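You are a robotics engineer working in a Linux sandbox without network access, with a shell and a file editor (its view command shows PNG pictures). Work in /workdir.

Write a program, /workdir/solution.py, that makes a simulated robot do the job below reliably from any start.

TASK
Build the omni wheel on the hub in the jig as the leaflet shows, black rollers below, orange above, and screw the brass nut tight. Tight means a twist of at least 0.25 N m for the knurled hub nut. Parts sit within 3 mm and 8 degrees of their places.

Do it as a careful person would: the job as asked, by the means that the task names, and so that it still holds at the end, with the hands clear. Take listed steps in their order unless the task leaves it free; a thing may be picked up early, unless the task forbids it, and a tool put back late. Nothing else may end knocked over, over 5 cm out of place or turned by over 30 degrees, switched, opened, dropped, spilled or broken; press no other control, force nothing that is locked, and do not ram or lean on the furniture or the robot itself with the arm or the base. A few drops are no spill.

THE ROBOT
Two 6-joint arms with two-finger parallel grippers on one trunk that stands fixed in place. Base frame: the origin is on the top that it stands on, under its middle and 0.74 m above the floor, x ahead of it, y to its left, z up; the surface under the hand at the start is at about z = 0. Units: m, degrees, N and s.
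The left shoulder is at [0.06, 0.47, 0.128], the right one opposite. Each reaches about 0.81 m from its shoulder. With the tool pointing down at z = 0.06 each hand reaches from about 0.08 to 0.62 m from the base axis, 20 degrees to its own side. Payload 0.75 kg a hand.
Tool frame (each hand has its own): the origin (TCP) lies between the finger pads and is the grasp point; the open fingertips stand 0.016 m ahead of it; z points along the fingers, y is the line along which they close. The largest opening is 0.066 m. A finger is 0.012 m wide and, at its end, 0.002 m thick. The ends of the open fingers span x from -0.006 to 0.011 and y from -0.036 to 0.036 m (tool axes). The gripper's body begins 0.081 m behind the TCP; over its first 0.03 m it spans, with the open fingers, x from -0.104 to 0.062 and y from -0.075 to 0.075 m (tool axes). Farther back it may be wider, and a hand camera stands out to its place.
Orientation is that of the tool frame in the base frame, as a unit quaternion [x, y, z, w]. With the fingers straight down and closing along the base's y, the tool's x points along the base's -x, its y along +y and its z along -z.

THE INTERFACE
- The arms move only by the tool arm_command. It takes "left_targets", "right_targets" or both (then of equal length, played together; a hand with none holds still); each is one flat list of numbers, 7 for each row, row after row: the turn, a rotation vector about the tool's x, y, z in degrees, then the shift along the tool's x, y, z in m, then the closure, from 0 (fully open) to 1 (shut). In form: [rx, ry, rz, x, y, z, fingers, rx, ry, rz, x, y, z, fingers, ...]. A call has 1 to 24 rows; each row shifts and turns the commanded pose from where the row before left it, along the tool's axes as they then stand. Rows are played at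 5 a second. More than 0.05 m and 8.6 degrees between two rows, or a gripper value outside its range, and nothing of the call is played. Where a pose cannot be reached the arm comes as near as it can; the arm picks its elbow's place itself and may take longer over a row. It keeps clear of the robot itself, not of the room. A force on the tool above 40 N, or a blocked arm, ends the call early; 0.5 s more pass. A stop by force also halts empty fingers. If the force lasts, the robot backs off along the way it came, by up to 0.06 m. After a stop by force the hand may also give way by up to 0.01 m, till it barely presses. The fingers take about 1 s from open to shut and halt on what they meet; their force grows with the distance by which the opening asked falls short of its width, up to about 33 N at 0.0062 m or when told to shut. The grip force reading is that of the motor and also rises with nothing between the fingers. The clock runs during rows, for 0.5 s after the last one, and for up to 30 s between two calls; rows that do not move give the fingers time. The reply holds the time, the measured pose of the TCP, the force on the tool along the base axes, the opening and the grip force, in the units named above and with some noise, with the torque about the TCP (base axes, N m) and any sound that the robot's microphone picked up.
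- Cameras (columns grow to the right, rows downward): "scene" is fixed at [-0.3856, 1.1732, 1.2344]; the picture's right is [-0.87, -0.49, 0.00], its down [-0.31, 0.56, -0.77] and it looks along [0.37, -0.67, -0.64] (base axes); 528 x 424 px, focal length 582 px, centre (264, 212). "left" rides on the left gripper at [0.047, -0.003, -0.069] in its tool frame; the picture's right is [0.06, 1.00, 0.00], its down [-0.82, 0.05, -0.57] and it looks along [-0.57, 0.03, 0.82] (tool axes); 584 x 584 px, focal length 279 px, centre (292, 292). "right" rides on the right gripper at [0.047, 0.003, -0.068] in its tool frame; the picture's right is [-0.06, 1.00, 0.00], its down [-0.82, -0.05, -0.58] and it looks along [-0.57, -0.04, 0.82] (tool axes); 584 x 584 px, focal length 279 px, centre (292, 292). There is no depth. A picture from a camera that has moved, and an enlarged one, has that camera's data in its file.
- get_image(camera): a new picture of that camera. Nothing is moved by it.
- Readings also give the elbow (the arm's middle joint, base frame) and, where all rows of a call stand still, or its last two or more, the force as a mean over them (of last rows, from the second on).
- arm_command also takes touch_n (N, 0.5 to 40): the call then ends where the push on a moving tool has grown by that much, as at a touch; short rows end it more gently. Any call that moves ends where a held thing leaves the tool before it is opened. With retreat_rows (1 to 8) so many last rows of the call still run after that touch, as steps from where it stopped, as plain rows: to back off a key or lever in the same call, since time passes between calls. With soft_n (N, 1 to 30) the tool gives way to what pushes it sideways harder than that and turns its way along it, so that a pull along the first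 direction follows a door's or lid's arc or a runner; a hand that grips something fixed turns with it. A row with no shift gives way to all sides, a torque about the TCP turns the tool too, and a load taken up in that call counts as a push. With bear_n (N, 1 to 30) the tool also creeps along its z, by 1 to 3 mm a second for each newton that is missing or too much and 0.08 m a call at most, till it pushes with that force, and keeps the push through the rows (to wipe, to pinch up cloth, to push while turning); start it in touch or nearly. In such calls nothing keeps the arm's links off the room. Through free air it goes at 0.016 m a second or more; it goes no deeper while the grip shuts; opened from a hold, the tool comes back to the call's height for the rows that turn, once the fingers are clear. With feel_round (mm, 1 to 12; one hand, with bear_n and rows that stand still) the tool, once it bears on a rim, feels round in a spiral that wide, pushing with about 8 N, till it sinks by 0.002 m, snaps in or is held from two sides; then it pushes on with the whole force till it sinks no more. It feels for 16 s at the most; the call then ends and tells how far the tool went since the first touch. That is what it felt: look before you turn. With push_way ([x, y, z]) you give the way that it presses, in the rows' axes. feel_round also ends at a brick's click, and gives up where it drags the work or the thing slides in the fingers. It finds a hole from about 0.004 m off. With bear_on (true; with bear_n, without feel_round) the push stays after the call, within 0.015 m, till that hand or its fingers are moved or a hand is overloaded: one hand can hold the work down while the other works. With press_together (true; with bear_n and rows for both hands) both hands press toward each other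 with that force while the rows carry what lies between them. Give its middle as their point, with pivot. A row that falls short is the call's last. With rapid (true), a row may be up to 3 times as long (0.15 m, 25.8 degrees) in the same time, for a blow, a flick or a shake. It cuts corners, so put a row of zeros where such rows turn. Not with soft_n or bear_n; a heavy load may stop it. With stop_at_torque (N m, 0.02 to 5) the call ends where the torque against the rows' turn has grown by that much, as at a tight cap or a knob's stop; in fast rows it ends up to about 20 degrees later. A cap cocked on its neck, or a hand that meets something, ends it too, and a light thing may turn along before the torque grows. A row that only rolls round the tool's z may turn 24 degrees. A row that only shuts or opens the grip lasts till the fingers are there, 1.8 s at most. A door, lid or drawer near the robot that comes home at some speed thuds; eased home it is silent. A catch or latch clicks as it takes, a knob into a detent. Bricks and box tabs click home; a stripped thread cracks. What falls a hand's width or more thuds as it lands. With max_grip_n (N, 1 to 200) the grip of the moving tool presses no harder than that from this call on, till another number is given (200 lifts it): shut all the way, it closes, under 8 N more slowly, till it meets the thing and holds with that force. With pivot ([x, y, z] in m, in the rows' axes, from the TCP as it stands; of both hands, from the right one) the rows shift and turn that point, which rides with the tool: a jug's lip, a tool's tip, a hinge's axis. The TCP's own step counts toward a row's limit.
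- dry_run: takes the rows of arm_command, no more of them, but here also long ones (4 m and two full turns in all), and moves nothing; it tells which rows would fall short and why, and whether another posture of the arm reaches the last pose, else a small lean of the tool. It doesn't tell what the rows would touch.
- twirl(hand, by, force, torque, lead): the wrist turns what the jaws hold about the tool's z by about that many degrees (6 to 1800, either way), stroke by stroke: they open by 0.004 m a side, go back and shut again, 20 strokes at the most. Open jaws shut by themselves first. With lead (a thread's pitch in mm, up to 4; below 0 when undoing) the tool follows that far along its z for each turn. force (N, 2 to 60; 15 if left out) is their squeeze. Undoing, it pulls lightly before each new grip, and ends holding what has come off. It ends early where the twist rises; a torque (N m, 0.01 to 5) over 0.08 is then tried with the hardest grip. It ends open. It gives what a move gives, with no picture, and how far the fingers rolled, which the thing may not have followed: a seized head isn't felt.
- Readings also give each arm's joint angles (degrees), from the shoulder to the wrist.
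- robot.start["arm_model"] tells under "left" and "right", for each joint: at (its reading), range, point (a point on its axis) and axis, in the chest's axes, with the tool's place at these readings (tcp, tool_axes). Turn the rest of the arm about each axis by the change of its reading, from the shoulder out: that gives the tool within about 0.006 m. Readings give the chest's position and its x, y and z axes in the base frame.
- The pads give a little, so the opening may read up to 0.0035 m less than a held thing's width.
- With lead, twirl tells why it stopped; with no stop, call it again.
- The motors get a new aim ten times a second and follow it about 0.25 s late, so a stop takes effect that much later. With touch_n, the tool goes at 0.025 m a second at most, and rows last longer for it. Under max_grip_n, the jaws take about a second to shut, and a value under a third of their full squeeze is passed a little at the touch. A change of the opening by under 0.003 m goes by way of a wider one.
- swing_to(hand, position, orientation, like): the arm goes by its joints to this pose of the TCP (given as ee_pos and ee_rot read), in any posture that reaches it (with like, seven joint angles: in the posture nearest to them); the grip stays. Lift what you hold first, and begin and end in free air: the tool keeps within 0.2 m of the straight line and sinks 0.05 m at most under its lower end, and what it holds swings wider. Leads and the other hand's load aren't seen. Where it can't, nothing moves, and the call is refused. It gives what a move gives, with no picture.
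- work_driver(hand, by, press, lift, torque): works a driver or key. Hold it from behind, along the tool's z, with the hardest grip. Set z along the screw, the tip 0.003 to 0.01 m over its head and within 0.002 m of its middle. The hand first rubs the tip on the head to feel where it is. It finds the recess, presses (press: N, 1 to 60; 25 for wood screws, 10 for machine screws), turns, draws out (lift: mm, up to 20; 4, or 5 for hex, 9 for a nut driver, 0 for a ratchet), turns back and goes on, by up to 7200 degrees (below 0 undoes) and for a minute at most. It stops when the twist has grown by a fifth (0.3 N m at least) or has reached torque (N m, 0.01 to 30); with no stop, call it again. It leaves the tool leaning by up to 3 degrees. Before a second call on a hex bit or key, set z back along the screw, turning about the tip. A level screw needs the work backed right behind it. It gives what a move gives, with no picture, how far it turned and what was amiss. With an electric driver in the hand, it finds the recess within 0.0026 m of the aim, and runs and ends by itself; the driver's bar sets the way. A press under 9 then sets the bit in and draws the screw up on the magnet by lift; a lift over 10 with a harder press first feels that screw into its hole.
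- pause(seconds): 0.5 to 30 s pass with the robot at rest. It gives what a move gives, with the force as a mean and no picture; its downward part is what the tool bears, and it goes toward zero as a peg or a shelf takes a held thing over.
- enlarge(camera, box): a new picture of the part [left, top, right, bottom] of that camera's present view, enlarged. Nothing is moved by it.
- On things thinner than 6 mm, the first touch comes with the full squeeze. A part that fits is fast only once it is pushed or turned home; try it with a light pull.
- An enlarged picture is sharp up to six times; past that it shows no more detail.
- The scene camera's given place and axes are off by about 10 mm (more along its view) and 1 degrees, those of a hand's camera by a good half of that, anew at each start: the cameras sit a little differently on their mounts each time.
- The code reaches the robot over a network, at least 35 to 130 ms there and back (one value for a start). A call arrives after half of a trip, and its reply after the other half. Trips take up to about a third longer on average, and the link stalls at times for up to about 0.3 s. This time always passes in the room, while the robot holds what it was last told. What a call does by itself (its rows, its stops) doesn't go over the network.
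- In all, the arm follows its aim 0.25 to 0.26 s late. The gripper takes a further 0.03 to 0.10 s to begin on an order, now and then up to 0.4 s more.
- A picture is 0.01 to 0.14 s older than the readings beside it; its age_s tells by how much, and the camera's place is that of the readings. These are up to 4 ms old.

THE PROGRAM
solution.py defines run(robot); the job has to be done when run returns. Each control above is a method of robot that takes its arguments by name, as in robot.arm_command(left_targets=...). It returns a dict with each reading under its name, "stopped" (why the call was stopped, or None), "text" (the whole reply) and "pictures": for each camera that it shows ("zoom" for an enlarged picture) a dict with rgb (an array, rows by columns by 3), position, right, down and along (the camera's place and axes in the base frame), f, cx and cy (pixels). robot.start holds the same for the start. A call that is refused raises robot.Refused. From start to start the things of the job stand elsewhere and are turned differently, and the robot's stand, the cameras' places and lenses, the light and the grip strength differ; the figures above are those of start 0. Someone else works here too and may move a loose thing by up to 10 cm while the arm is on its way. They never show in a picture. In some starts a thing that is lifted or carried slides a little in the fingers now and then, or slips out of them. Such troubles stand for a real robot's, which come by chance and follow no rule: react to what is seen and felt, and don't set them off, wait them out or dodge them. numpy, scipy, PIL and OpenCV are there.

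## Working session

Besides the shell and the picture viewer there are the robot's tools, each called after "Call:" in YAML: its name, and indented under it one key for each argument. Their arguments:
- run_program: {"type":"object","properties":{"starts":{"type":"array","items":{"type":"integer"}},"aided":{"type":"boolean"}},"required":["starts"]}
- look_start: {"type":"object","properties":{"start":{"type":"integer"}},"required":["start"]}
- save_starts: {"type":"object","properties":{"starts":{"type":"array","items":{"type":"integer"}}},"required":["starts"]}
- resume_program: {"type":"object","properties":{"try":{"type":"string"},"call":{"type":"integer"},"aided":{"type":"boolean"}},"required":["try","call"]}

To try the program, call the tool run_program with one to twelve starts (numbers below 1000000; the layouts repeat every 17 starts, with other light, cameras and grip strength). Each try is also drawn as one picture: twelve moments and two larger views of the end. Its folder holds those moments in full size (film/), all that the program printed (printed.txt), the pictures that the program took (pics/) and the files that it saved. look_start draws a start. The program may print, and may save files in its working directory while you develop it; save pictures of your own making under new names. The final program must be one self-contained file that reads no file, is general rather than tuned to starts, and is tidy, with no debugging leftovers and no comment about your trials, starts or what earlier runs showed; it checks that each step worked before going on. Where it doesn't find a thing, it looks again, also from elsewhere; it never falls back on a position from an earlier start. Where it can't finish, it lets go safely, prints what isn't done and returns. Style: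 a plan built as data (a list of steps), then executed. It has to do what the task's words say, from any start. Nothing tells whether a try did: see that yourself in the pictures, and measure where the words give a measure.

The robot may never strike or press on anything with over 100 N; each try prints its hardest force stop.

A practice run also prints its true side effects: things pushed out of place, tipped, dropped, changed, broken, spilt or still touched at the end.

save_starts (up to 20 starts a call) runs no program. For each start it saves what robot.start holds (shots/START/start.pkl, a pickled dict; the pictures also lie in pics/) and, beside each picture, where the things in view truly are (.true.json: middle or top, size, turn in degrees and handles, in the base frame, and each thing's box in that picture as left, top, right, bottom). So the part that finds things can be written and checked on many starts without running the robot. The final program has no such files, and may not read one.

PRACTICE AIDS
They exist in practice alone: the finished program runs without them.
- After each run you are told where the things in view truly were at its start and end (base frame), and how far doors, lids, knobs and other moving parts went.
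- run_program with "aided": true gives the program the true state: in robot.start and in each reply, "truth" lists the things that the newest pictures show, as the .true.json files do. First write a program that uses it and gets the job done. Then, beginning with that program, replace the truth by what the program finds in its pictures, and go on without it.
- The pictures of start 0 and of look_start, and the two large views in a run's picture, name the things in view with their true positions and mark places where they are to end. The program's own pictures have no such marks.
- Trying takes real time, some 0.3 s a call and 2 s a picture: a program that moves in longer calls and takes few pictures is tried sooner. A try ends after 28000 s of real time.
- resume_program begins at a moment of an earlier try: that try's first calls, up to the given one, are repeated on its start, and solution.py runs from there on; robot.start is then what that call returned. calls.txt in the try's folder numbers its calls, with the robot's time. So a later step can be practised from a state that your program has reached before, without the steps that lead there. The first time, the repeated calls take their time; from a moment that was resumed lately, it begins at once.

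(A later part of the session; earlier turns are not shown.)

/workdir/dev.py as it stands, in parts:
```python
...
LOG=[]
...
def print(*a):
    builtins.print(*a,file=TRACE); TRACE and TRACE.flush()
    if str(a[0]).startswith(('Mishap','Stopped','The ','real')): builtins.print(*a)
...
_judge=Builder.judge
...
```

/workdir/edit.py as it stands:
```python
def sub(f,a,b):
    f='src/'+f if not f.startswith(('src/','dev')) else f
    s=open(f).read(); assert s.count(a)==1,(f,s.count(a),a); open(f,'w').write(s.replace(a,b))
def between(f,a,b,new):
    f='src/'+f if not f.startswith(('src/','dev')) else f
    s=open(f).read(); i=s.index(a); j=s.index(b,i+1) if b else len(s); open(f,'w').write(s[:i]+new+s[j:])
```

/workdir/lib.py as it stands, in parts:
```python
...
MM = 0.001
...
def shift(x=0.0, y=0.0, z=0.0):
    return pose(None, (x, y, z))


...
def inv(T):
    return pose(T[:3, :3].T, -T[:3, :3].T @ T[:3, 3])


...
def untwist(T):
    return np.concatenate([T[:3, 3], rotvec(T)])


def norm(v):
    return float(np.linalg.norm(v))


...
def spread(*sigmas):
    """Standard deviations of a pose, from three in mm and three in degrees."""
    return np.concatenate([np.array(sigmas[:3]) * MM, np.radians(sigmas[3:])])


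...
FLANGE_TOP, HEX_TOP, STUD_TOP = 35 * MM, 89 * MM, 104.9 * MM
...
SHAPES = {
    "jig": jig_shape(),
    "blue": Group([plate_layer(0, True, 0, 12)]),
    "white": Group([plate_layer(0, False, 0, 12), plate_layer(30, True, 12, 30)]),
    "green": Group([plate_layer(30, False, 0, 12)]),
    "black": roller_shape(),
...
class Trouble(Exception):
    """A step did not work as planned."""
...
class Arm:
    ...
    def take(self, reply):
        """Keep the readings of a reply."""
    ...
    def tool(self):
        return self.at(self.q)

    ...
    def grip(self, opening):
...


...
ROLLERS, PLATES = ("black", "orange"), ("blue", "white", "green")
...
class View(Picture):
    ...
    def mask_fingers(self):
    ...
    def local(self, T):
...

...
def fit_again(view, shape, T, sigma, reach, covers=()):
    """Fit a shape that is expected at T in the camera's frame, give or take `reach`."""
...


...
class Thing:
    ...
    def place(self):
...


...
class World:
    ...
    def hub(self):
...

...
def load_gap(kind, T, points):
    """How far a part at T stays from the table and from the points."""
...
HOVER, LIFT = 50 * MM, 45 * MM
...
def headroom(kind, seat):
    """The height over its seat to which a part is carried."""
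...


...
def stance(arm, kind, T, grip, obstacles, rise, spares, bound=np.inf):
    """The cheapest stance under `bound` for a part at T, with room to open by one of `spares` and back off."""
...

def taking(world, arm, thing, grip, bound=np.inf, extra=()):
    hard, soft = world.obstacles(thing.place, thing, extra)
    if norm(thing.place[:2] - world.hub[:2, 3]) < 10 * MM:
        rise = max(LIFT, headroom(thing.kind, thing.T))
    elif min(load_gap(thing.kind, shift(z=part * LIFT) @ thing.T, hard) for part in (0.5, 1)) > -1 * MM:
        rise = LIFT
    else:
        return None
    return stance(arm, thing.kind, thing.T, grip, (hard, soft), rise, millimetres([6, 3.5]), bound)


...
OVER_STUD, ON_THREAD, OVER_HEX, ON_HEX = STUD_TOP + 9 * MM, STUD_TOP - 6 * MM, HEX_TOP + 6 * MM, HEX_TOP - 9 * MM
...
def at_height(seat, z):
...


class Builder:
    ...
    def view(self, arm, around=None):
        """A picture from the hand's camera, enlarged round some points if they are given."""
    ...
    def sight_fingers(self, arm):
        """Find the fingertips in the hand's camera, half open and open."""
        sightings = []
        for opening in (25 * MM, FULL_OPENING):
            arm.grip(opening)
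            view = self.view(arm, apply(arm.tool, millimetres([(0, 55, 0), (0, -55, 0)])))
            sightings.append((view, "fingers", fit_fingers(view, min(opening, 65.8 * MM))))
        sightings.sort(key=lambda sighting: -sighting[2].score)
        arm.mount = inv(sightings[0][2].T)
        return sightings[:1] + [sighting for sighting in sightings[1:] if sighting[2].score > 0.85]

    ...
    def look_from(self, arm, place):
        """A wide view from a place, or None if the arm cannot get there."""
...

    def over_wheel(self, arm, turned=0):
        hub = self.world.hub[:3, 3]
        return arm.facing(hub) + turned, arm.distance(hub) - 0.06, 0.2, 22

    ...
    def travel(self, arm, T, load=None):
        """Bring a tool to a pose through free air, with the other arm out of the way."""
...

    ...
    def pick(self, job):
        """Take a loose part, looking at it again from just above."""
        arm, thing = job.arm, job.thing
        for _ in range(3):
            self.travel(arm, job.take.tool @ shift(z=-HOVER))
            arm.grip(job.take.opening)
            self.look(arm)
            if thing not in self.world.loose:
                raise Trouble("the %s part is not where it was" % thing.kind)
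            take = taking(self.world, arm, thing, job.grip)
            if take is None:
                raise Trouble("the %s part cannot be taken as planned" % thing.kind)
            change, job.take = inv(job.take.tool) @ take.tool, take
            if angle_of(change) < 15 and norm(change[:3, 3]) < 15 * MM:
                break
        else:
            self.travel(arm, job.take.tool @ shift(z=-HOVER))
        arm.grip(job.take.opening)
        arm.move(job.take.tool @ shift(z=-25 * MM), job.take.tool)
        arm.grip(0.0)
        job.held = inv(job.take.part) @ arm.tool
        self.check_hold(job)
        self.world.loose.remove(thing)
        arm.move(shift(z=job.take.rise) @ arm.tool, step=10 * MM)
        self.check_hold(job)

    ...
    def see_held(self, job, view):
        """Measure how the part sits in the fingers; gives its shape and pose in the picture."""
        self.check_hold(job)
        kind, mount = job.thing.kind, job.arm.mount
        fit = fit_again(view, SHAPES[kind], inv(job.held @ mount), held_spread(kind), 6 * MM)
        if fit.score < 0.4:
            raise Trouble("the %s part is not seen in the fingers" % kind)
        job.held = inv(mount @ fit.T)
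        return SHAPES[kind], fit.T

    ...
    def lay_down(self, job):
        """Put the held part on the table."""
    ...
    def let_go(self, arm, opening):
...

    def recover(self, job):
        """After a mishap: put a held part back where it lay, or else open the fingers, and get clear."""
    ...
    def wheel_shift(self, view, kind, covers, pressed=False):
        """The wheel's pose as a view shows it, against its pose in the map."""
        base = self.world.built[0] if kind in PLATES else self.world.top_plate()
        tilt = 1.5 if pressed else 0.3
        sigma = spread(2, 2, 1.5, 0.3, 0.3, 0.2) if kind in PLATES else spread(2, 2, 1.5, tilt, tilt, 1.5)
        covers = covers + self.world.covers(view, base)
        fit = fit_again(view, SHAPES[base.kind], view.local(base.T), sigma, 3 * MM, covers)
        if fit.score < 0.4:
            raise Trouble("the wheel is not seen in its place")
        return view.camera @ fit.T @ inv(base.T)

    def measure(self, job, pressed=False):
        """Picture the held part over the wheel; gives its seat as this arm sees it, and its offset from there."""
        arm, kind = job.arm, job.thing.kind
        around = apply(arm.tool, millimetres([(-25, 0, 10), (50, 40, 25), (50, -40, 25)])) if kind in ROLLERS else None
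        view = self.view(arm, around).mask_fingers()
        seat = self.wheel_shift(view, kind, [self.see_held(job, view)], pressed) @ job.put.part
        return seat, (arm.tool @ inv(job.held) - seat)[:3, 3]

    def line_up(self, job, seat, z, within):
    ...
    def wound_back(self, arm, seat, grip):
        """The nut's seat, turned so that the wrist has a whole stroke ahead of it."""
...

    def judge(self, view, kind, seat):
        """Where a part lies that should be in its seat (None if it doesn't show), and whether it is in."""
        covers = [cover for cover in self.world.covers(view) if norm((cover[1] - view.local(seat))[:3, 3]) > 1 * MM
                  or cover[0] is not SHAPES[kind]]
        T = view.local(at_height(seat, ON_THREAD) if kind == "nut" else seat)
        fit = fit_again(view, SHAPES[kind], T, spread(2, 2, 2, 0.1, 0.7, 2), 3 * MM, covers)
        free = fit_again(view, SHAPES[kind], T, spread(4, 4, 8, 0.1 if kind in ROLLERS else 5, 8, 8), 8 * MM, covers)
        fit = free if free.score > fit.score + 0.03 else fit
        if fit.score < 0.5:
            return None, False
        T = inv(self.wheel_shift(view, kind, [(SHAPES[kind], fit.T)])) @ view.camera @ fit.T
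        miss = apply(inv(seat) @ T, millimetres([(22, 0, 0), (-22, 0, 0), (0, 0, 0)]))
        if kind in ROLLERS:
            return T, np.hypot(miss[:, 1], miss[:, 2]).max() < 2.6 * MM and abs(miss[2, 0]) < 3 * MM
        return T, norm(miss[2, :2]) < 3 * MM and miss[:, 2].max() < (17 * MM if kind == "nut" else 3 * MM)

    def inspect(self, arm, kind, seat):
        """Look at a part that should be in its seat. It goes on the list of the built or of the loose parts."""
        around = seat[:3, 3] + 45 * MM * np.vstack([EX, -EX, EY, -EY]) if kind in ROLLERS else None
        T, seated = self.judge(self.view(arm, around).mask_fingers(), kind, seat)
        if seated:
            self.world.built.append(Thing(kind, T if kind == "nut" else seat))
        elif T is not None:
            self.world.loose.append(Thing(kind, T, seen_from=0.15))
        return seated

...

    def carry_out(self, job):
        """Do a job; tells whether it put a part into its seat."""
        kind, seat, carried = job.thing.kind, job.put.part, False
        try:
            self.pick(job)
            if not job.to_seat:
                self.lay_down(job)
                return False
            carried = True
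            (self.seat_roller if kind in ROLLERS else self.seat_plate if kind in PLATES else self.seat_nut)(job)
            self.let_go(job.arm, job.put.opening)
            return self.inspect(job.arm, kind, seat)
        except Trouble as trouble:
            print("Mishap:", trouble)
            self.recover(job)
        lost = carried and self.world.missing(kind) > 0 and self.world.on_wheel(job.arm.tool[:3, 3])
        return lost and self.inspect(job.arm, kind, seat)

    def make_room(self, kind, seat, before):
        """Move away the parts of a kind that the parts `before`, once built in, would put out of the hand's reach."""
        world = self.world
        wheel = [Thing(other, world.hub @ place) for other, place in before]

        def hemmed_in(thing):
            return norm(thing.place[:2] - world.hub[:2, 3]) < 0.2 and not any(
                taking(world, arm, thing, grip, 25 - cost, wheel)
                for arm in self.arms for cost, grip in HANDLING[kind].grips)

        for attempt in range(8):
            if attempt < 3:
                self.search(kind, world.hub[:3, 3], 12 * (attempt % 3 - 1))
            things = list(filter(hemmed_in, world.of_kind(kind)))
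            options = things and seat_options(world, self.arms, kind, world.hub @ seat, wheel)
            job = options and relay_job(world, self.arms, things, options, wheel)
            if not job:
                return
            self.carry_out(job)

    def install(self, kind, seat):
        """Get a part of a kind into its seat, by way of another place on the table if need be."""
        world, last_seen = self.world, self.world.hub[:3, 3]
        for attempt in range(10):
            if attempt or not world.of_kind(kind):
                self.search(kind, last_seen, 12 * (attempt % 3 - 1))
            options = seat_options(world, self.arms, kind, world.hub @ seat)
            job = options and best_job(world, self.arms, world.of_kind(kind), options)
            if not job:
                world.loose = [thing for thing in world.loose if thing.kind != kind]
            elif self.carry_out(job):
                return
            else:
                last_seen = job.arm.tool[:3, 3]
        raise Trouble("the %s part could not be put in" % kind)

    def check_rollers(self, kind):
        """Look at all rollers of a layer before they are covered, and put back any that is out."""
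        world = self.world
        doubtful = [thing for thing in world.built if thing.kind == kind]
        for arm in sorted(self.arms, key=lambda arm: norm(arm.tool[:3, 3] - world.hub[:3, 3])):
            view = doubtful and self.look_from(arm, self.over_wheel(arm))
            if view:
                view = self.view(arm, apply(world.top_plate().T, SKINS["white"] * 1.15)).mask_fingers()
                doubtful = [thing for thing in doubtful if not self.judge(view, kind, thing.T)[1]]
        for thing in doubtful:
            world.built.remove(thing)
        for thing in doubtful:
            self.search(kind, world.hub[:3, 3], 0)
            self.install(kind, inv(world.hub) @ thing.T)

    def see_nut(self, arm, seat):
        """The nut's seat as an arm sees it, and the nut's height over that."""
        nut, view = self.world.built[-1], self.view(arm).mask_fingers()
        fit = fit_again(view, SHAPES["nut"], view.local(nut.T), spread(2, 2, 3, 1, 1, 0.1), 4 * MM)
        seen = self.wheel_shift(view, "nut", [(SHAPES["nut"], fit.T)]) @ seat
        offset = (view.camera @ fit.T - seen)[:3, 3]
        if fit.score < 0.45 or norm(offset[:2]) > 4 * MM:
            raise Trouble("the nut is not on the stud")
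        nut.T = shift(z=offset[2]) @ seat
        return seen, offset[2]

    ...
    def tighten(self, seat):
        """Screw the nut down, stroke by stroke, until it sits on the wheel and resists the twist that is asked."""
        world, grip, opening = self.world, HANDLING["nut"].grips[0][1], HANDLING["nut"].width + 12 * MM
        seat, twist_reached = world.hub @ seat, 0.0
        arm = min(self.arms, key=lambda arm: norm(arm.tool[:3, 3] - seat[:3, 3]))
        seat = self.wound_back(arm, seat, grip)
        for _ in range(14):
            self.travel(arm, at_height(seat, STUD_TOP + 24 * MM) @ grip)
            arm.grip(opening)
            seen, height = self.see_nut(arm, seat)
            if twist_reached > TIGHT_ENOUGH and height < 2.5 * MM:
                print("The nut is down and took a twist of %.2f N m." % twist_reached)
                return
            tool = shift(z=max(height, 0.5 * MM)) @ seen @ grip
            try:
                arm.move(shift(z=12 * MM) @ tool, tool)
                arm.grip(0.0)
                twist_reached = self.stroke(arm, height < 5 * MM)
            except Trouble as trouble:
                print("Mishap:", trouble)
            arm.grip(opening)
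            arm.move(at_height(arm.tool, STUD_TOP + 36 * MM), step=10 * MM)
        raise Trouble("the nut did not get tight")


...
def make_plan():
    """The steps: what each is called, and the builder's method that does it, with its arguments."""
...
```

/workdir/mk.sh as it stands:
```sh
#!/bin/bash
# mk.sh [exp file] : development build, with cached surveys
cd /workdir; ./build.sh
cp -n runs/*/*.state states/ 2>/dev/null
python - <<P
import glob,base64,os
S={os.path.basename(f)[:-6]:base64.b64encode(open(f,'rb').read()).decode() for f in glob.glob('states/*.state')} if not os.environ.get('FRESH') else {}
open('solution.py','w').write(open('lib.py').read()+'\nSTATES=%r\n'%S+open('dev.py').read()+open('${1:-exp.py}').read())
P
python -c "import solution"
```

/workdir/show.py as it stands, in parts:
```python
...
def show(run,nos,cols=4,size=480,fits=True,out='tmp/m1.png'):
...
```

```bash
cd /workdir && export OMP_NUM_THREADS=1 OPENBLAS_NUM_THREADS=1 && python - <<'E'
from edit import *
sub('j_steps.py',"        job.held = inv(job.take.part) @ arm.tool\n","        job.held = job.grip @ shift(*(inv(job.take.tool) @ arm.tool)[:3, 3] * (1, 0, 1))\n")
between('j_steps.py','    def judge(','        fit = fit_again(view, SHAPES[kind], T, spread(2, 2, 2','''    def judge(self, view, thing):
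        """Where a part lies that should be in its seat (None if it doesn't show), and whether it is in."""
        kind, seat, covers = thing.kind, thing.T, self.world.covers(view, thing)
        T = view.local(at_height(seat, ON_THREAD) if kind == "nut" else seat)
''')
sub('j_steps.py','''        if fit.score < 0.5:
            return None, False
        T = inv(self.wheel_shift(view, kind, [(SHAPES[kind], fit.T)])) @ view.camera @ fit.T
''','''        moved = self.wheel_shift(view, kind, [(SHAPES[kind], fit.T)])
        if fit.score < 0.55 or moved is None:
            return None, False
        T = inv(moved) @ view.camera @ fit.T
''')
sub('j_steps.py','''        if fit.score < 0.4:
            raise Trouble("the wheel is not seen in its place")
        return view.camera @ fit.T @ inv(base.T)
''','''        return view.camera @ fit.T @ inv(base.T) if fit.score > 0.4 else None
''')
sub('j_steps.py','''"""The wheel's pose as a view shows it, against its pose in the map."""''','''"""The wheel's pose as a view shows it, against its pose in the map; None if it doesn't show."""''')
sub('j_steps.py','''        seat = self.wheel_shift(view, kind, [self.see_held(job, view)], pressed) @ job.put.part
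        return seat, (arm.tool @ inv(job.held) - seat)[:3, 3]
''','''        moved = self.wheel_shift(view, kind, [self.see_held(job, view)], pressed)
        if moved is None:
            raise Trouble("the wheel is not seen in its place")
        seat = moved @ job.put.part
        return seat, (arm.tool @ inv(job.held) - seat)[:3, 3]
''')
sub('j_steps.py',"self.judge(self.view(arm, around).mask_fingers(), kind, seat)","self.judge(self.view(arm, around).mask_fingers(), Thing(kind, seat))")
sub('j_steps.py',"self.judge(view, kind, thing.T)[1]","self.judge(view, thing)[1]")
between('j_steps.py','    def carry_out(','    def make_room','''    def carry_out(self, job):
        """Do a job; tells whether it put a part into its seat."""
        kind = job.thing.kind
        try:
            self.pick(job)
            if not job.to_seat:
                self.lay_down(job)
                return False
            (self.seat_roller if kind in ROLLERS else self.seat_plate if kind in PLATES else self.seat_nut)(job)
            self.let_go(job.arm, job.put.opening)
            return self.inspect(job.arm, kind, job.put.part)
        except Trouble as trouble:
            print("Mishap:", trouble)
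            self.recover(job)
            return False

''')
between('j_steps.py','            if not job:\n                world.loose = [','        raise Trouble("the %s part could not','''            if job:
                if self.carry_out(job):
                    return
                last_seen = job.arm.tool[:3, 3]
                continue
            world.loose = [thing for thing in world.loose if thing.kind != kind]
            arm = self.nearest_arms()[attempt % 2]
            if self.look_from(arm, self.over_wheel(arm)) and self.inspect(arm, kind, world.hub @ seat):
                return
''')
sub('j_steps.py',"        for arm in sorted(self.arms, key=lambda arm: norm(arm.tool[:3, 3] - world.hub[:3, 3])):\n","        for arm in self.nearest_arms():\n")
sub('j_steps.py',"    def over_wheel(",'''    def nearest_arms(self):
        return sorted(self.arms, key=lambda arm: norm(arm.tool[:3, 3] - self.world.hub[:3, 3]))

    def over_wheel(''')
between('j_steps.py','        seen = self.wheel_shift(view, "nut"','        nut.T = shift','''        moved = self.wheel_shift(view, "nut", [(SHAPES["nut"], fit.T)])
        if fit.score < 0.45 or moved is None:
            raise Trouble("the nut is not seen on the stud")
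        seen = moved @ seat
        offset = (view.camera @ fit.T - seen)[:3, 3]
''')
between('j_steps.py','        arm = min(self.arms, key=lambda arm: norm(arm.tool[:3, 3] - seat','            arm.grip(opening)\n            seen','''        arm = self.nearest_arms()[0]
        seat = self.wound_back(arm, seat, grip)
        above = at_height(seat, STUD_TOP + 32 * MM) @ grip
        for _ in range(14):
            self.travel(arm, above)
''')
sub('j_steps.py',"at_height(arm.tool, STUD_TOP + 36 * MM)","at_height(arm.tool, above[2, 3])")
between('i_plan.py','    if norm(thing.place[:2] - world.hub[:2, 3]) < 10','    return stance(arm, thing.kind, thing.T','''    on_hub = norm(thing.place[:2] - world.hub[:2, 3]) < 10 * MM
    if on_hub and thing.kind == "nut":
        return None
    if not on_hub and min(load_gap(thing.kind, shift(z=z) @ thing.T, hard) for z in (LIFT / 2, LIFT)) < -1 * MM:
        return None
    rise = max(LIFT, headroom(thing.kind, thing.T)) if on_hub else LIFT
''')
sub('i_plan.py',"def taking(world, arm, thing, grip, bound=np.inf, extra=()):\n",'def taking(world, arm, thing, grip, bound=np.inf, extra=()):\n    """A stance for lifting a loose part. A nut on the stud is never lifted: the hub stands loose in the jig."""\n')
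between('dev.py','def judge(self','_sn=','''def judge(self,view,thing):
    n=len(LOG); T,ok=_judge(self,view,thing)
    print('   judge v%d'%view.no,thing.kind,None if T is None else untwist(inv(thing.T)@T)*(1e3,1e3,1e3,57,57,57),*['%.2f'%l[4] for l in LOG[n:]],'OK' if ok else 'NOT-IN'); return T,ok
Builder.judge=judge
''')
E
./mk.sh && python -m pyflakes lib.py 2>/dev/null; python -c "
import lib
for s in lib.make_plan(): print(s[0],end=' | ')"
```

```text
look over the table | clear any black roller from beside the hub | clear any white plate from beside the hub | clear any orange roller from beside the hub | clear any green plate from beside the hub | clear any nut from beside the hub | put in the blue plate (1 of 1) | put in the black roller (1 of 6) | put in the black roller (2 of 6) | put in the black roller (3 of 6) | put in the black roller (4 of 6) | put in the black roller (5 of 6) | put in the black roller (6 of 6) | check the black rollers | put in the white plate (1 of 1) | put in the orange roller (1 of 6) | put in the orange roller (2 of 6) | put in the orange roller (3 of 6) | put in the orange roller (4 of 6) | put in the orange roller (5 of 6) | put in the orange roller (6 of 6) | check the orange rollers | put in the green plate (1 of 1) | put in the nut (1 of 1) | screw the nut tight | 
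```

Call:
run_program:
  starts: [0,1,2,3,4,5,6,7,8]

```text
start 0: the simulator could not run this start; take another

start 1: the program ran to its end; ended at 969 s after 361 calls; force stops 0; side effects: omni nut is still touched; picture: runs/021_start1/film.png
truly, at the start (base frame, m): slotted plate middle [0.233, 0.203, 0.006], turned -47.0 degrees; middle plate middle [0.166, -0.135, 0.015], turned 172.0 degrees; cover plate middle [0.373, -0.11, 0.006], turned -76.0 degrees; wheel roller middle [0.419, 0.233, 0.013], turned -106.0 degrees; wheel roller middle [0.261, 0.43, 0.021], turned -11.0 degrees; wheel roller middle [0.431, 0.466, 0.013], turned -136.0 degrees; wheel roller middle [0.39, 0.084, 0.013], turned -19.0 degrees; wheel roller middle [0.122, 0.339, 0.013], turned 165.0 degrees; wheel roller middle [0.209, 0.523, 0.013], turned 14.0 degrees; wheel roller middle [0.127, 0.022, 0.013], turned 74.0 degrees; wheel roller middle [0.032, -0.204, 0.013], turned -51.0 degrees; wheel roller middle [0.203, 0.043, 0.013], turned 65.0 degrees; wheel roller middle [0.243, -0.469, 0.013], turned 94.0 degrees; wheel roller middle [0.411, -0.385, 0.013], turned -15.0 degrees; wheel roller middle [0.442, -0.264, 0.013], turned 179.0 degrees; knurled hub nut middle [0.426, 0.383, 0.007], turned -100.0 degrees
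truly, at the end (base frame, m): slotted plate middle [0.28, 0.04, 0.041], turned -149.0 degrees; middle plate middle [0.28, 0.04, 0.062], turned 153.0 degrees; cover plate middle [0.28, 0.04, 0.083], turned -89.0 degrees; wheel roller middle [0.336, 0.011, 0.044], turned -118.0 degrees; wheel roller middle [0.278, 0.103, 0.044], turned 1.0 degrees; wheel roller middle [0.282, -0.023, 0.044], turned -179.0 degrees; wheel roller middle [0.227, 0.007, 0.044], turned -59.0 degrees; wheel roller middle [0.334, 0.073, 0.044], turned -58.0 degrees; wheel roller middle [0.225, 0.07, 0.044], turned -118.0 degrees; wheel roller middle [0.309, 0.096, 0.074], turned 153.0 degrees; wheel roller middle [0.343, 0.043, 0.074], turned -88.0 degrees; wheel roller middle [0.247, 0.093, 0.074], turned 33.0 degrees; wheel roller middle [0.314, -0.013, 0.074], turned -148.0 degrees; wheel roller middle [0.217, 0.038, 0.074], turned 93.0 degrees; wheel roller middle [0.251, -0.015, 0.074], turned -27.0 degrees; knurled hub nut middle [0.28, 0.486, 0.219], turned -130.0 degrees
Mishap: there is no clear way for the left arm
Mishap: the right arm was stopped: stopped (right hand): the held thing left the tool; the commanded pose is now the measured one
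Mishap: there is no clear way for the right arm
Mishap: there is no clear way for the right arm
Mishap: there is no clear way for the right arm
Mishap: there is no clear way for the right arm
Mishap: there is no clear way for the right arm
Mishap: there is no clear way for the right arm
Stopped, because row 1 steps farther than a row can; nothing moved. Not done: put in the nut (1 of 1); screw the nut tight.
real 2379 s

start 2: the simulator could not run this start; take another

start 3: the program ran to its end; ended at 953 s after 384 calls; force stops 0; side effects: omni upper is still touched; picture: runs/021_start3/film.png
truly, at the start (base frame, m): slotted plate middle [0.179, 0.275, 0.006], turned -16.0 degrees; middle plate middle [0.137, 0.026, 0.015], turned 0.0 degrees; cover plate middle [0.581, -0.131, 0.006], turned -104.0 degrees; wheel roller middle [0.349, 0.312, 0.013], turned 113.0 degrees; wheel roller middle [0.461, 0.317, 0.013], turned -31.0 degrees; wheel roller middle [0.411, 0.582, 0.013], turned 30.0 degrees; wheel roller middle [0.472, 0.245, 0.013], turned -59.0 degrees; wheel roller middle [0.383, 0.171, 0.013], turned 61.0 degrees; wheel roller middle [0.478, 0.437, 0.013], turned 117.0 degrees; wheel roller middle [0.06, -0.272, 0.013], turned 40.0 degrees; wheel roller middle [0.329, -0.4, 0.013], turned 84.0 degrees; wheel roller middle [0.305, -0.046, 0.013], turned 91.0 degrees; wheel roller middle [0.446, -0.365, 0.013], turned -84.0 degrees; wheel roller middle [0.132, -0.277, 0.013], turned -39.0 degrees; wheel roller middle [0.425, -0.013, 0.013], turned -69.0 degrees; knurled hub nut middle [0.47, 0.516, 0.007], turned -81.0 degrees
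truly, at the end (base frame, m): slotted plate middle [0.33, 0.09, 0.041], turned -32.0 degrees; middle plate middle [0.33, 0.09, 0.062], turned 26.0 degrees; cover plate middle [0.236, -0.493, 0.219], turned 58.0 degrees; wheel roller middle [0.277, 0.123, 0.044], turned 58.0 degrees; wheel roller middle [0.332, 0.152, 0.044], turned -2.0 degrees; wheel roller middle [0.383, 0.056, 0.044], turned 57.0 degrees; wheel roller middle [0.385, 0.119, 0.044], turned -62.0 degrees; wheel roller middle [0.328, 0.027, 0.044], turned -2.0 degrees; wheel roller middle [0.296, 0.037, 0.074], turned 147.0 degrees; wheel roller middle [0.359, 0.034, 0.074], turned 27.0 degrees; wheel roller middle [0.303, 0.147, 0.074], turned 27.0 degrees; wheel roller middle [0.393, 0.087, 0.074], turned 87.0 degrees; wheel roller middle [0.366, 0.142, 0.074], turned -33.0 degrees; wheel roller middle [0.267, 0.095, 0.074], turned -94.0 degrees; knurled hub nut middle [0.47, 0.516, 0.007], turned -81.0 degrees; roller board middle [0.305, 0.45, 0.006], turned -90.0 degrees
Mishap: there is no clear way for the right arm
Stopped, because row 1 steps farther than a row can; nothing moved. Not done: put in the green plate (1 of 1); put in the nut (1 of 1); screw the nut tight.
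real 2334 s

start 4: the program did not end by itself; ended at 46 s after 40 calls; force stops 0; side effects: none; picture: runs/021_start4/film.png
truly, at the start (base frame, m): slotted plate middle [0.275, 0.175, 0.006], turned -78.0 degrees; middle plate middle [0.13, -0.136, 0.015], turned -79.0 degrees; cover plate middle [0.369, -0.187, 0.006], turned -55.0 degrees; wheel roller middle [0.202, 0.043, 0.013], turned -80.0 degrees; wheel roller middle [0.482, 0.261, 0.013], turned 162.0 degrees; wheel roller middle [0.279, 0.302, 0.021], turned 72.0 degrees; wheel roller middle [0.263, 0.493, 0.013], turned -101.0 degrees; wheel roller middle [0.393, 0.42, 0.018], turned -100.0 degrees; wheel roller middle [0.545, 0.338, 0.013], turned 120.0 degrees; wheel roller middle [0.568, -0.251, 0.013], turned 118.0 degrees; wheel roller middle [0.21, -0.441, 0.018], turned -86.0 degrees; wheel roller middle [0.515, -0.457, 0.013], turned -117.0 degrees; wheel roller middle [0.125, -0.326, 0.016], turned 4.0 degrees; wheel roller middle [0.207, -0.371, 0.021], turned 16.0 degrees; wheel roller middle [0.29, -0.517, 0.013], turned -19.0 degrees; knurled hub nut middle [0.429, 0.138, 0.007], turned -121.0 degrees
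truly, at the end (base frame, m): slotted plate middle [0.275, 0.175, 0.006], turned -78.0 degrees; middle plate middle [0.13, -0.136, 0.015], turned -79.0 degrees; cover plate middle [0.369, -0.187, 0.006], turned -55.0 degrees; wheel roller middle [0.202, 0.043, 0.013], turned -80.0 degrees; wheel roller middle [0.482, 0.261, 0.013], turned 162.0 degrees; wheel roller middle [0.279, 0.302, 0.021], turned 72.0 degrees; wheel roller middle [0.263, 0.493, 0.013], turned -101.0 degrees; wheel roller middle [0.393, 0.42, 0.018], turned -100.0 degrees; wheel roller middle [0.545, 0.338, 0.013], turned 120.0 degrees; wheel roller middle [0.568, -0.251, 0.013], turned 118.0 degrees; wheel roller middle [0.21, -0.441, 0.018], turned -86.0 degrees; wheel roller middle [0.515, -0.457, 0.013], turned -117.0 degrees; wheel roller middle [0.125, -0.326, 0.016], turned 4.0 degrees; wheel roller middle [0.207, -0.371, 0.021], turned 16.0 degrees; wheel roller middle [0.29, -0.517, 0.013], turned -19.0 degrees; knurled hub nut middle [0.429, 0.138, 0.007], turned -121.0 degrees

start 5: the simulator could not run this start; take another

start 6: the simulator could not run this start; take another

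start 7: the simulator could not run this start; take another

start 8: the simulator could not run this start; take another
```

```bash
cd /workdir; ls; wc -l src/*.py; ls runs | tail -20; cat mk.sh; cat build.sh
```

```text
build.sh
data
dev.py
edit.py
exp.py
exp_survey.py
fit0.py
lib.py
mk.sh
offline.py
pics
resume.py
runs
shapefit.py
shots
show.py
solution.py
src
start0
states
t1.py
t10.py
t11.py
t12.py
t13.py
t14.py
t15.py
t16.py
t17.py
t18.py
t19.py
t2.py
t20.py
t21.py
t22.py
t22b.py
t23.py
t24.py
t25.py
t26.py
t27.py
t28.py
t29.py
t3.py
t30.py
t31.py
t32.py
t4.py
t5.py
t6.py
t7.py
t8.py
t9.py
tmp
tools.py
xlib.py
   83 src/a_base.py
  180 src/b_shapes.py
  130 src/c_vision.py
   70 src/d_parts.py
   50 src/e_kin.py
  164 src/f_arm.py
  235 src/g_sight.py
  197 src/h_world.py
  235 src/i_plan.py
  472 src/j_steps.py
   50 src/k_plan.py
 1866 total
014_start0
014_start5
015_start0
016_start0
017_start0
018_start0
019_start0
019_start1
019_start2
019_start3
020_start0
021_start0
021_start1
021_start2
021_start3
021_start4
021_start5
021_start6
021_start7
021_start8
#!/bin/bash
# mk.sh [exp file] : development build, with cached surveys
cd /workdir; ./build.sh
cp -n runs/*/*.state states/ 2>/dev/null
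python - <<P
import glob,base64,os
S={os.path.basename(f)[:-6]:base64.b64encode(open(f,'rb').read()).decode() for f in glob.glob('states/*.state')} if not os.environ.get('FRESH') else {}
open('solution.py','w').write(open('lib.py').read()+'\nSTATES=%r\n'%S+open('dev.py').read()+open('${1:-exp.py}').read())
P
python -c "import solution"
#!/bin/bash
cd /workdir; cat src/[a-z]_*.py > lib.py
```

```bash
cd /workdir; cat src/a_base.py src/b_shapes.py src/c_vision.py
```

```text
from dataclasses import dataclass, field

import cv2
import numpy as np
from scipy.optimize import least_squares
from scipy.spatial.transform import Rotation

MM = 0.001
EX, EY, EZ = np.eye(3)


# ---------------------------------------------------------------- geometry

def turn(axis, degrees):
    """Rotation matrix about a unit axis."""
    return cv2.Rodrigues(np.asarray(axis, float) * np.radians(degrees))[0]


def pose(rot=None, pos=(0, 0, 0)):
    out = np.eye(4)
    if rot is not None:
        out[:3, :3] = rot
    out[:3, 3] = pos
    return out


def shift(x=0.0, y=0.0, z=0.0):
    return pose(None, (x, y, z))


def spin(axis, degrees):
    return pose(turn(axis, degrees))


def inv(T):
    return pose(T[:3, :3].T, -T[:3, :3].T @ T[:3, 3])


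def apply(T, points):
    return np.asarray(points) @ T[:3, :3].T + T[:3, 3]


def rotvec(rot):
    return cv2.Rodrigues(np.ascontiguousarray(rot[:3, :3]))[0][:, 0]


def twist(v):
    """Pose from a shift (m) and a rotation vector (rad)."""
    return pose(cv2.Rodrigues(np.array(v[3:], float))[0], v[:3])


def untwist(T):
    return np.concatenate([T[:3, 3], rotvec(T)])


def norm(v):
    return float(np.linalg.norm(v))


def unit(v):
    return v / (np.linalg.norm(v, axis=-1, keepdims=True) + 1e-12)


def angle_of(rot):
    return float(np.degrees(norm(rotvec(rot))))


def heading(v):
    return float(np.degrees(np.arctan2(v[1], v[0])))


def wrap(degrees, period=360.0):
    return (degrees + period / 2) % period - period / 2


def rotation_between(a, b):
    axis = np.cross(a, b)
    return turn(unit(axis), np.degrees(np.arctan2(norm(axis), np.dot(a, b))))


def spread(*sigmas):
    """Standard deviations of a pose, from three in mm and three in degrees."""
    return np.concatenate([np.array(sigmas[:3]) * MM, np.radians(sigmas[3:])])


# ---------------------------------------------------------------- shapes of the parts

RIM = 73.5 * MM
SKIN_STEP = 5 * MM
SLOT_MID, SLOT_HALF, SLOT_END = 63.05 * MM, 2.5 * MM, 26.2 * MM


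def ring(radius, corners=48, start=0.0):
    a = np.radians(start) + np.arange(corners) * 2 * np.pi / corners
    return radius * np.stack([np.cos(a), np.sin(a)], 1)


def hexagon(flat):
    """Hexagon with a flat side toward x."""
    return ring(flat / np.cos(np.pi / 6), 6, 30.0)


def star(first_pocket, pocket, slotted):
    """Outline of a plate with six roller pockets; `pocket` gives two corners of one, in mm."""
    side = [*np.array(pocket) * MM]
    half = side[1][1]
    if slotted:
        near, far = SLOT_MID - SLOT_HALF, SLOT_MID + SLOT_HALF
        side += [(near, half), (near, SLOT_END), (far, SLOT_END), (far, half)]
    a = np.arcsin(half / RIM)
    arc = [(RIM * np.cos(t), RIM * np.sin(t)) for t in np.linspace(a, np.pi / 3 - a, 5)]
    back = np.array(side[::-1]) * (1, -1) @ turn(EZ, 60)[:2, :2].T
    sector = np.vstack([side, arc, back])
    return np.vstack([sector @ turn(EZ, first_pocket + 60 * k)[:2, :2].T for k in range(6)])


def along_outline(outline, step):
    """Evenly spaced points on a closed outline, clear of its corners, with their directions."""
    points, ways = [], []
    for a, b in zip(outline, np.roll(outline, -1, 0)):
        count = max(1, int(round(norm(b - a) / step)))
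        points.append(a + (np.arange(count)[:, None] + 0.75) / (count + 0.5) * (b - a))
        ways.append(np.tile(unit(b - a), (count, 1)))
    return np.vstack(points), np.vstack(ways)


def lifted(flat, z):
    return np.column_stack([flat, np.full(len(flat), z)])


class Prism:
    """An outline, with or without a hole, drawn up from one height to another."""
    CELL = 0.25 * MM

    def __init__(self, outline, low, high, hole=None, step=2.5 * MM, foot=False):
        self.low, self.high, self.outline = low, high, outline
        loops = [outline] if hole is None else [outline, hole[::-1]]
        points, ways = (np.vstack(v) for v in zip(*(along_outline(k, step) for k in loops)))
        self.points, self.ways = lifted(points, high), lifted(ways, 0.0)
        self.outward = np.cross(self.ways, EZ)
        self.foot = foot
        self.reach = np.abs(outline).max() + 2 * MM
        size = int(2 * self.reach / self.CELL) + 1
        solid = np.zeros((size, size), np.uint8)
        for loop, value in zip(loops, (1, 0)):
            cv2.fillPoly(solid, [np.int32((loop + self.reach) / self.CELL * 16)], value, shift=4)
        self.solid = cv2.erode(solid, np.ones((3, 3), np.uint8)).astype(bool)

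    def edges(self, eye):
        points, ways = self.points, self.ways
        if self.foot:
            facing = np.einsum("ij,ij->i", self.outward, unit(eye - points)) > 0.1
            points = np.vstack([points, points[facing] - EZ * (self.high - self.low)])
            ways = np.vstack([ways, ways[facing]])
        return points, ways

    def hides(self, points, eye):
        ray = eye - points
        rise = np.maximum(ray[:, 2], 1e-6)
        first = np.clip((self.low - points[:, 2]) / rise, 0, 1)
        last = np.clip((self.high - 0.2 * MM - points[:, 2]) / rise, 0, 1)
        part = first[:, None] + (last - first)[:, None] * np.linspace(0.05, 1, 8)
        flat = points[:, None, :2] + part[..., None] * ray[:, None, :2]
        cell = np.clip(np.rint((flat + self.reach) / self.CELL).astype(int), 0, len(self.solid) - 1)
        return self.solid[cell[..., 1], cell[..., 0]].any(1) & (last > first)

    def skin(self):
        step = int(SKIN_STEP / self.CELL)
        face = np.argwhere(self.solid[::step, ::step])[:, ::-1] * step * self.CELL - self.reach
        return np.vstack([self.points, lifted(self.points[::2, :2], self.low), lifted(face, self.high)])


class Lathe:
    """A round body about z, from (height, radius) pairs; `rims` are its sharp circles, likewise."""

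    def __init__(self, profile, rims, step=2.0 * MM, bore=0.0):
        self.z, self.r = np.array(profile, float).T
        self.bore = bore
        count = max(2, int(round((self.z[-1] - self.z[0]) / step)))
        self.stations = self.z[0] + (np.arange(count) + 0.5) / count * (self.z[-1] - self.z[0])
        circles = [ring(r, max(8, int(2 * np.pi * r / step))) for _, r in rims]
        self.points = np.vstack([lifted(c, z) for c, (z, _) in zip(circles, rims)] + [np.zeros((0, 3))])
        self.ways = unit(np.cross(EZ, self.points))

    def radius(self, z):
        return np.interp(z, self.z, self.r, left=0.0, right=0.0)

    def edges(self, eye):
        z, tiny = self.stations, 0.2 * MM
        r = self.radius(z)
        slope = (self.radius(z + tiny) - self.radius(z - tiny)) / (2 * tiny)
        cosine = (r + slope * (eye[2] - z)) / max(norm(eye[:2]), 1e-9)
        z, r, slope, cosine = (v[np.abs(cosine) < 0.98] for v in (z, r, slope, cosine))
        points, ways = [self.points], [self.ways]
        for side in (1, -1):
            a = np.arctan2(eye[1], eye[0]) + side * np.arccos(cosine)
            points.append(np.column_stack([r * np.cos(a), r * np.sin(a), z]))
            ways.append(unit(np.column_stack([slope * np.cos(a), slope * np.sin(a), np.ones(len(a))])))
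        return np.vstack(points), np.vstack(ways)

    def hides(self, points, eye):
        way = unit(eye - points)
        size = np.hypot(self.r.max(), (self.z[-1] - self.z[0]) / 2)
        nearest = np.einsum("ij,ij->i", EZ * (self.z[0] + self.z[-1]) / 2 - points, way)
        first = np.maximum(nearest - size, 0.0)
        last = np.maximum(nearest + size, first)
        length = first[:, None] + (last - first)[:, None] * np.linspace(0.0, 1.0, 28) ** 1.3
        probe = points[:, None] + (length[..., None] + 0.4 * MM) * way[:, None]
        away = np.hypot(probe[..., 0], probe[..., 1])
        return ((away < self.radius(probe[..., 2]) - 0.08 * MM) & (away >= self.bore)).any(1)

    def skin(self):
        heights = np.linspace(self.z[0], self.z[-1], int((self.z[-1] - self.z[0]) / SKIN_STEP) + 2)
        return np.vstack([lifted(ring(r, int(2 * np.pi * r / SKIN_STEP) + 3), z)
                          for z, r in zip(heights, self.radius(heights))])


class Wire:
    """Straight edges that hide nothing."""

    def __init__(self, lines, step=1.5 * MM):
        points, ways = [], []
        for a, b in np.array(lines, float):
            count = max(1, int(round(norm(b - a) / step)))
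            points.append(a + (np.arange(count)[:, None] + 1.0) / (count + 1) * (b - a))
            ways.append(np.tile(unit(b - a), (count, 1)))
        self.points, self.ways = np.vstack(points), np.vstack(ways)

    def edges(self, eye):
        return self.points, self.ways

    def hides(self, points, eye):
        return np.zeros(len(points), bool)

    def skin(self):
        return self.points


class Group:
    """Shapes at fixed places; those in `covers` hide edges but add none."""

    def __init__(self, parts, covers=()):
        def placed(items):
            return [p if isinstance(p, tuple) else (p, np.eye(4)) for p in items]
        self.parts, self.covers = placed(parts), placed(covers)

    def edges(self, eye):
        all_points, all_ways = [], []
        for shape, T in self.parts:
            points, ways = shape.edges(apply(inv(T), eye))
            all_points.append(apply(T, points))
            all_ways.append(ways @ T[:3, :3].T)
        return np.vstack(all_points), np.vstack(all_ways)

    def hides(self, points, eye):
        hidden = np.zeros(len(points), bool)
        for shape, T in self.parts + self.covers:
            back = inv(T)
            hidden |= shape.hides(apply(back, points), apply(back, eye))
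        return hidden

    def skin(self):
        return np.vstack([apply(T, shape.skin()) for shape, T in self.parts])


# ---------------------------------------------------------------- pictures and edge fitting

class Picture:
    """A camera picture. Poses fitted in it are in the camera's frame (right, down, along)."""

    def __init__(self, data):
        self.rgb = np.asarray(data["rgb"])
        self.f, self.centre = float(data["f"]), np.array([data["cx"], data["cy"]], float) - 0.5
        self.size = np.array(self.rgb.shape[1::-1])
        axes = np.column_stack([data["right"], data["down"], data["along"]])
        self.stated = pose(Rotation.from_matrix(axes).as_matrix(), data["position"])
        self.tone = np.sqrt(cv2.GaussianBlur(self.rgb.astype(np.float32), (0, 0), 0.8) + 6.0)
        self.blind = np.zeros(self.rgb.shape[:2], bool)
        self._slopes = {}

    def pixels(self, points):
        return points[..., :2] / np.maximum(points[..., 2:], 1e-3) * self.f + self.centre

    def rays(self, pixels):
        flat = (np.asarray(pixels, float) - self.centre) / self.f
        return np.concatenate([flat, np.ones(flat.shape[:-1] + (1,))], -1)

    def shows(self, pixels, border=3):
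        inside = ((pixels >= border) & (pixels <= self.size - 1 - border)).all(-1)
        cell = np.clip(np.rint(pixels).astype(int), 0, self.size - 1)
        return inside & ~self.blind[cell[..., 1], cell[..., 0]]

    def read(self, image, pixels):
        pixels = pixels.astype(np.float32)
        return cv2.remap(image, pixels[..., 0], pixels[..., 1], cv2.INTER_LINEAR, borderMode=cv2.BORDER_REPLICATE)

    def slopes(self, blur):
        """Edge strength, capped and blurred, for each of eight edge directions."""
        if blur not in self._slopes:
            gx, gy = (cv2.Sobel(self.tone, cv2.CV_32F, *d, scale=0.125) for d in ((1, 0), (0, 1)))
            xx, yy, xy = (gx * gx).sum(2), (gy * gy).sum(2), (gx * gy).sum(2)
            power = np.sqrt(xx + yy)
            level = np.where(self.blind, 0, power ** 2 / (power ** 2 + 0.2 ** 2)).astype(np.float32)
            way = np.arctan2(2 * xy, xx - yy)
            layers = [level * np.maximum(np.cos(way - k * np.pi / 4), 0) ** 2 for k in range(8)]
            self._slopes[blur] = np.stack([cv2.GaussianBlur(v - 0.25 * level, (0, 0), blur) for v in layers])
        return self._slopes[blur]


def visible_edges(pic, shape, T, covers=(), most=900):
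    """Edge points of a shape that the picture shows: own frame, pixels, and pixel normals."""
    eye = inv(T)[:3, 3]
    points, ways = shape.edges(eye)
    seen = apply(T, points)
    pixels = pic.pixels(seen)
    shown = np.flatnonzero(pic.shows(pixels) & (seen[:, 2] > 0.02))
    points, ways, seen, pixels = (v[shown[::len(shown) // most + 1]] for v in (points, ways, seen, pixels))
    keep = ~shape.hides(points, eye)
    for cover, place in covers:
        keep[keep] = ~cover.hides(apply(inv(place), seen[keep]), inv(place)[:3, 3])
    run = unit(pic.pixels(apply(T, points + 1e-4 * ways)) - pixels)[keep]
    return points[keep], pixels[keep], np.column_stack([-run[:, 1], run[:, 0]])


def edge_offsets(pic, pixels, normals, reach):
    """Edges met along each normal: their offsets (px) and strengths, the strongest five."""
    steps = np.arange(-int(reach) - 2, int(reach) + 3, dtype=float)
    line = pixels[:, None] + steps[None, :, None] * normals[:, None]
    side = normals[:, None, ::-1] * (1, -1)
    tone = sum(pic.read(pic.tone, line + k * side) for k in (-1.5, 0.0, 1.5)) / 3
    slope = np.linalg.norm(tone[:, 2:] - tone[:, :-2], axis=2) / 2
    before, here, after = slope[:, :-2], slope[:, 1:-1], slope[:, 2:]
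    peak = (here > before) & (here >= after) & pic.shows(line[:, 2:-2], 1)
    offset = steps[2:-2] + np.clip(0.5 * (before - after) / np.minimum(before - 2 * here + after, -1e-6), -0.5, 0.5)
    strength = np.where(peak & (here > 0.06), here ** 2 / (here ** 2 + 0.22 ** 2), 0.0)
    best = np.argsort(-strength, axis=1)[:, :5]
    return np.take_along_axis(offset, best, 1), np.take_along_axis(strength, best, 1)


class Fit:
    def __init__(self, T, score=0.0, count=0, info=None):
        self.T, self.score, self.count = T, score, count
        self.info = np.zeros((6, 6)) if info is None else info


def slide(pic, shape, T, reach, covers=()):
    """Move a shape across the picture, by up to `reach` metres, to where its edges match best."""
    points, pixels, normals = visible_edges(pic, shape, T, covers, 200)
    if len(points) < 8:
        return Fit(T)
    middle = apply(T, points.mean(0))
    radius = reach * pic.f / middle[2]
    step = max(1, int(radius / 14))
    layers = pic.slopes(max(1.5, float(step)))
    way = np.rint(np.arctan2(normals[:, 1], normals[:, 0]) / np.pi * 8).astype(int) % 8
    grid = np.arange(-int(radius / step + 1), int(radius / step + 1) + 1) * step
    cell = np.rint(pixels).astype(int)
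    cols = np.clip(cell[:, :1] + grid, 0, pic.size[0] - 1)
    rows = np.clip(cell[:, 1:] + grid, 0, pic.size[1] - 1)
    match = layers[way[:, None, None], rows[:, :, None], cols[:, None, :]].mean(0)
    match *= 1 - 0.15 * (grid[:, None] ** 2 + grid[None] ** 2) / grid[-1] ** 2
    row, col = np.unravel_index(match.argmax(), match.shape)
    move = np.array([grid[col], grid[row], 0.0]) * middle[2] / pic.f
    return Fit(pose(T[:3, :3], T[:3, 3] + move), float(match.max()), len(points))


def refine(pic, shape, T, sigma, reach=2.5 * MM, covers=(), prior=None):
    """Fit a shape's edges to the picture's, held to the prior pose by `sigma` (own frame)."""
    prior = T if prior is None else prior
    stiff = np.diag(1 / np.asarray(sigma) ** 2)
    fit = Fit(T)
    for shrink in (1.0, 0.6, 0.35, 0.2, 0.0, 0.0):
        points, pixels, normals = visible_edges(pic, shape, T, covers, 300 if shrink else 900)
        if len(points) < 8:
            return Fit(T)
        scale = pic.f / np.median(apply(T, points)[:, 2])
        fine = max(0.9, 0.25 * MM * scale)
        width = max(fine, shrink * reach * scale)
        offsets, strength = edge_offsets(pic, pixels, normals, 2.5 * width)
        for _ in range(3):
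            seen = apply(T, points)
            miss = offsets - np.einsum("ij,ij->i", pic.pixels(seen) - pixels, normals)[:, None]
            like = strength * np.exp(-0.5 * (miss / width) ** 2)
            pick = like.argmax(1)[:, None]
            miss, weight = np.take_along_axis(miss, pick, 1)[:, 0], like.max(1)
            pull = np.column_stack([normals, -np.einsum("ij,ij->i", normals, seen[:, :2] / seen[:, 2:])])
            pull = (pull * pic.f / seen[:, 2:]) @ T[:3, :3]
            jac = np.hstack([pull, np.cross(points, pull)])
            info = (jac.T * weight) @ jac / (4 * width ** 2)
            push = jac.T @ (weight * miss) / (4 * width ** 2) + stiff @ untwist(inv(T) @ prior)
            T = T @ twist(np.linalg.solve(info + stiff, push))
        fit = Fit(T, float(weight.mean()), len(points), info)
    return fit
```

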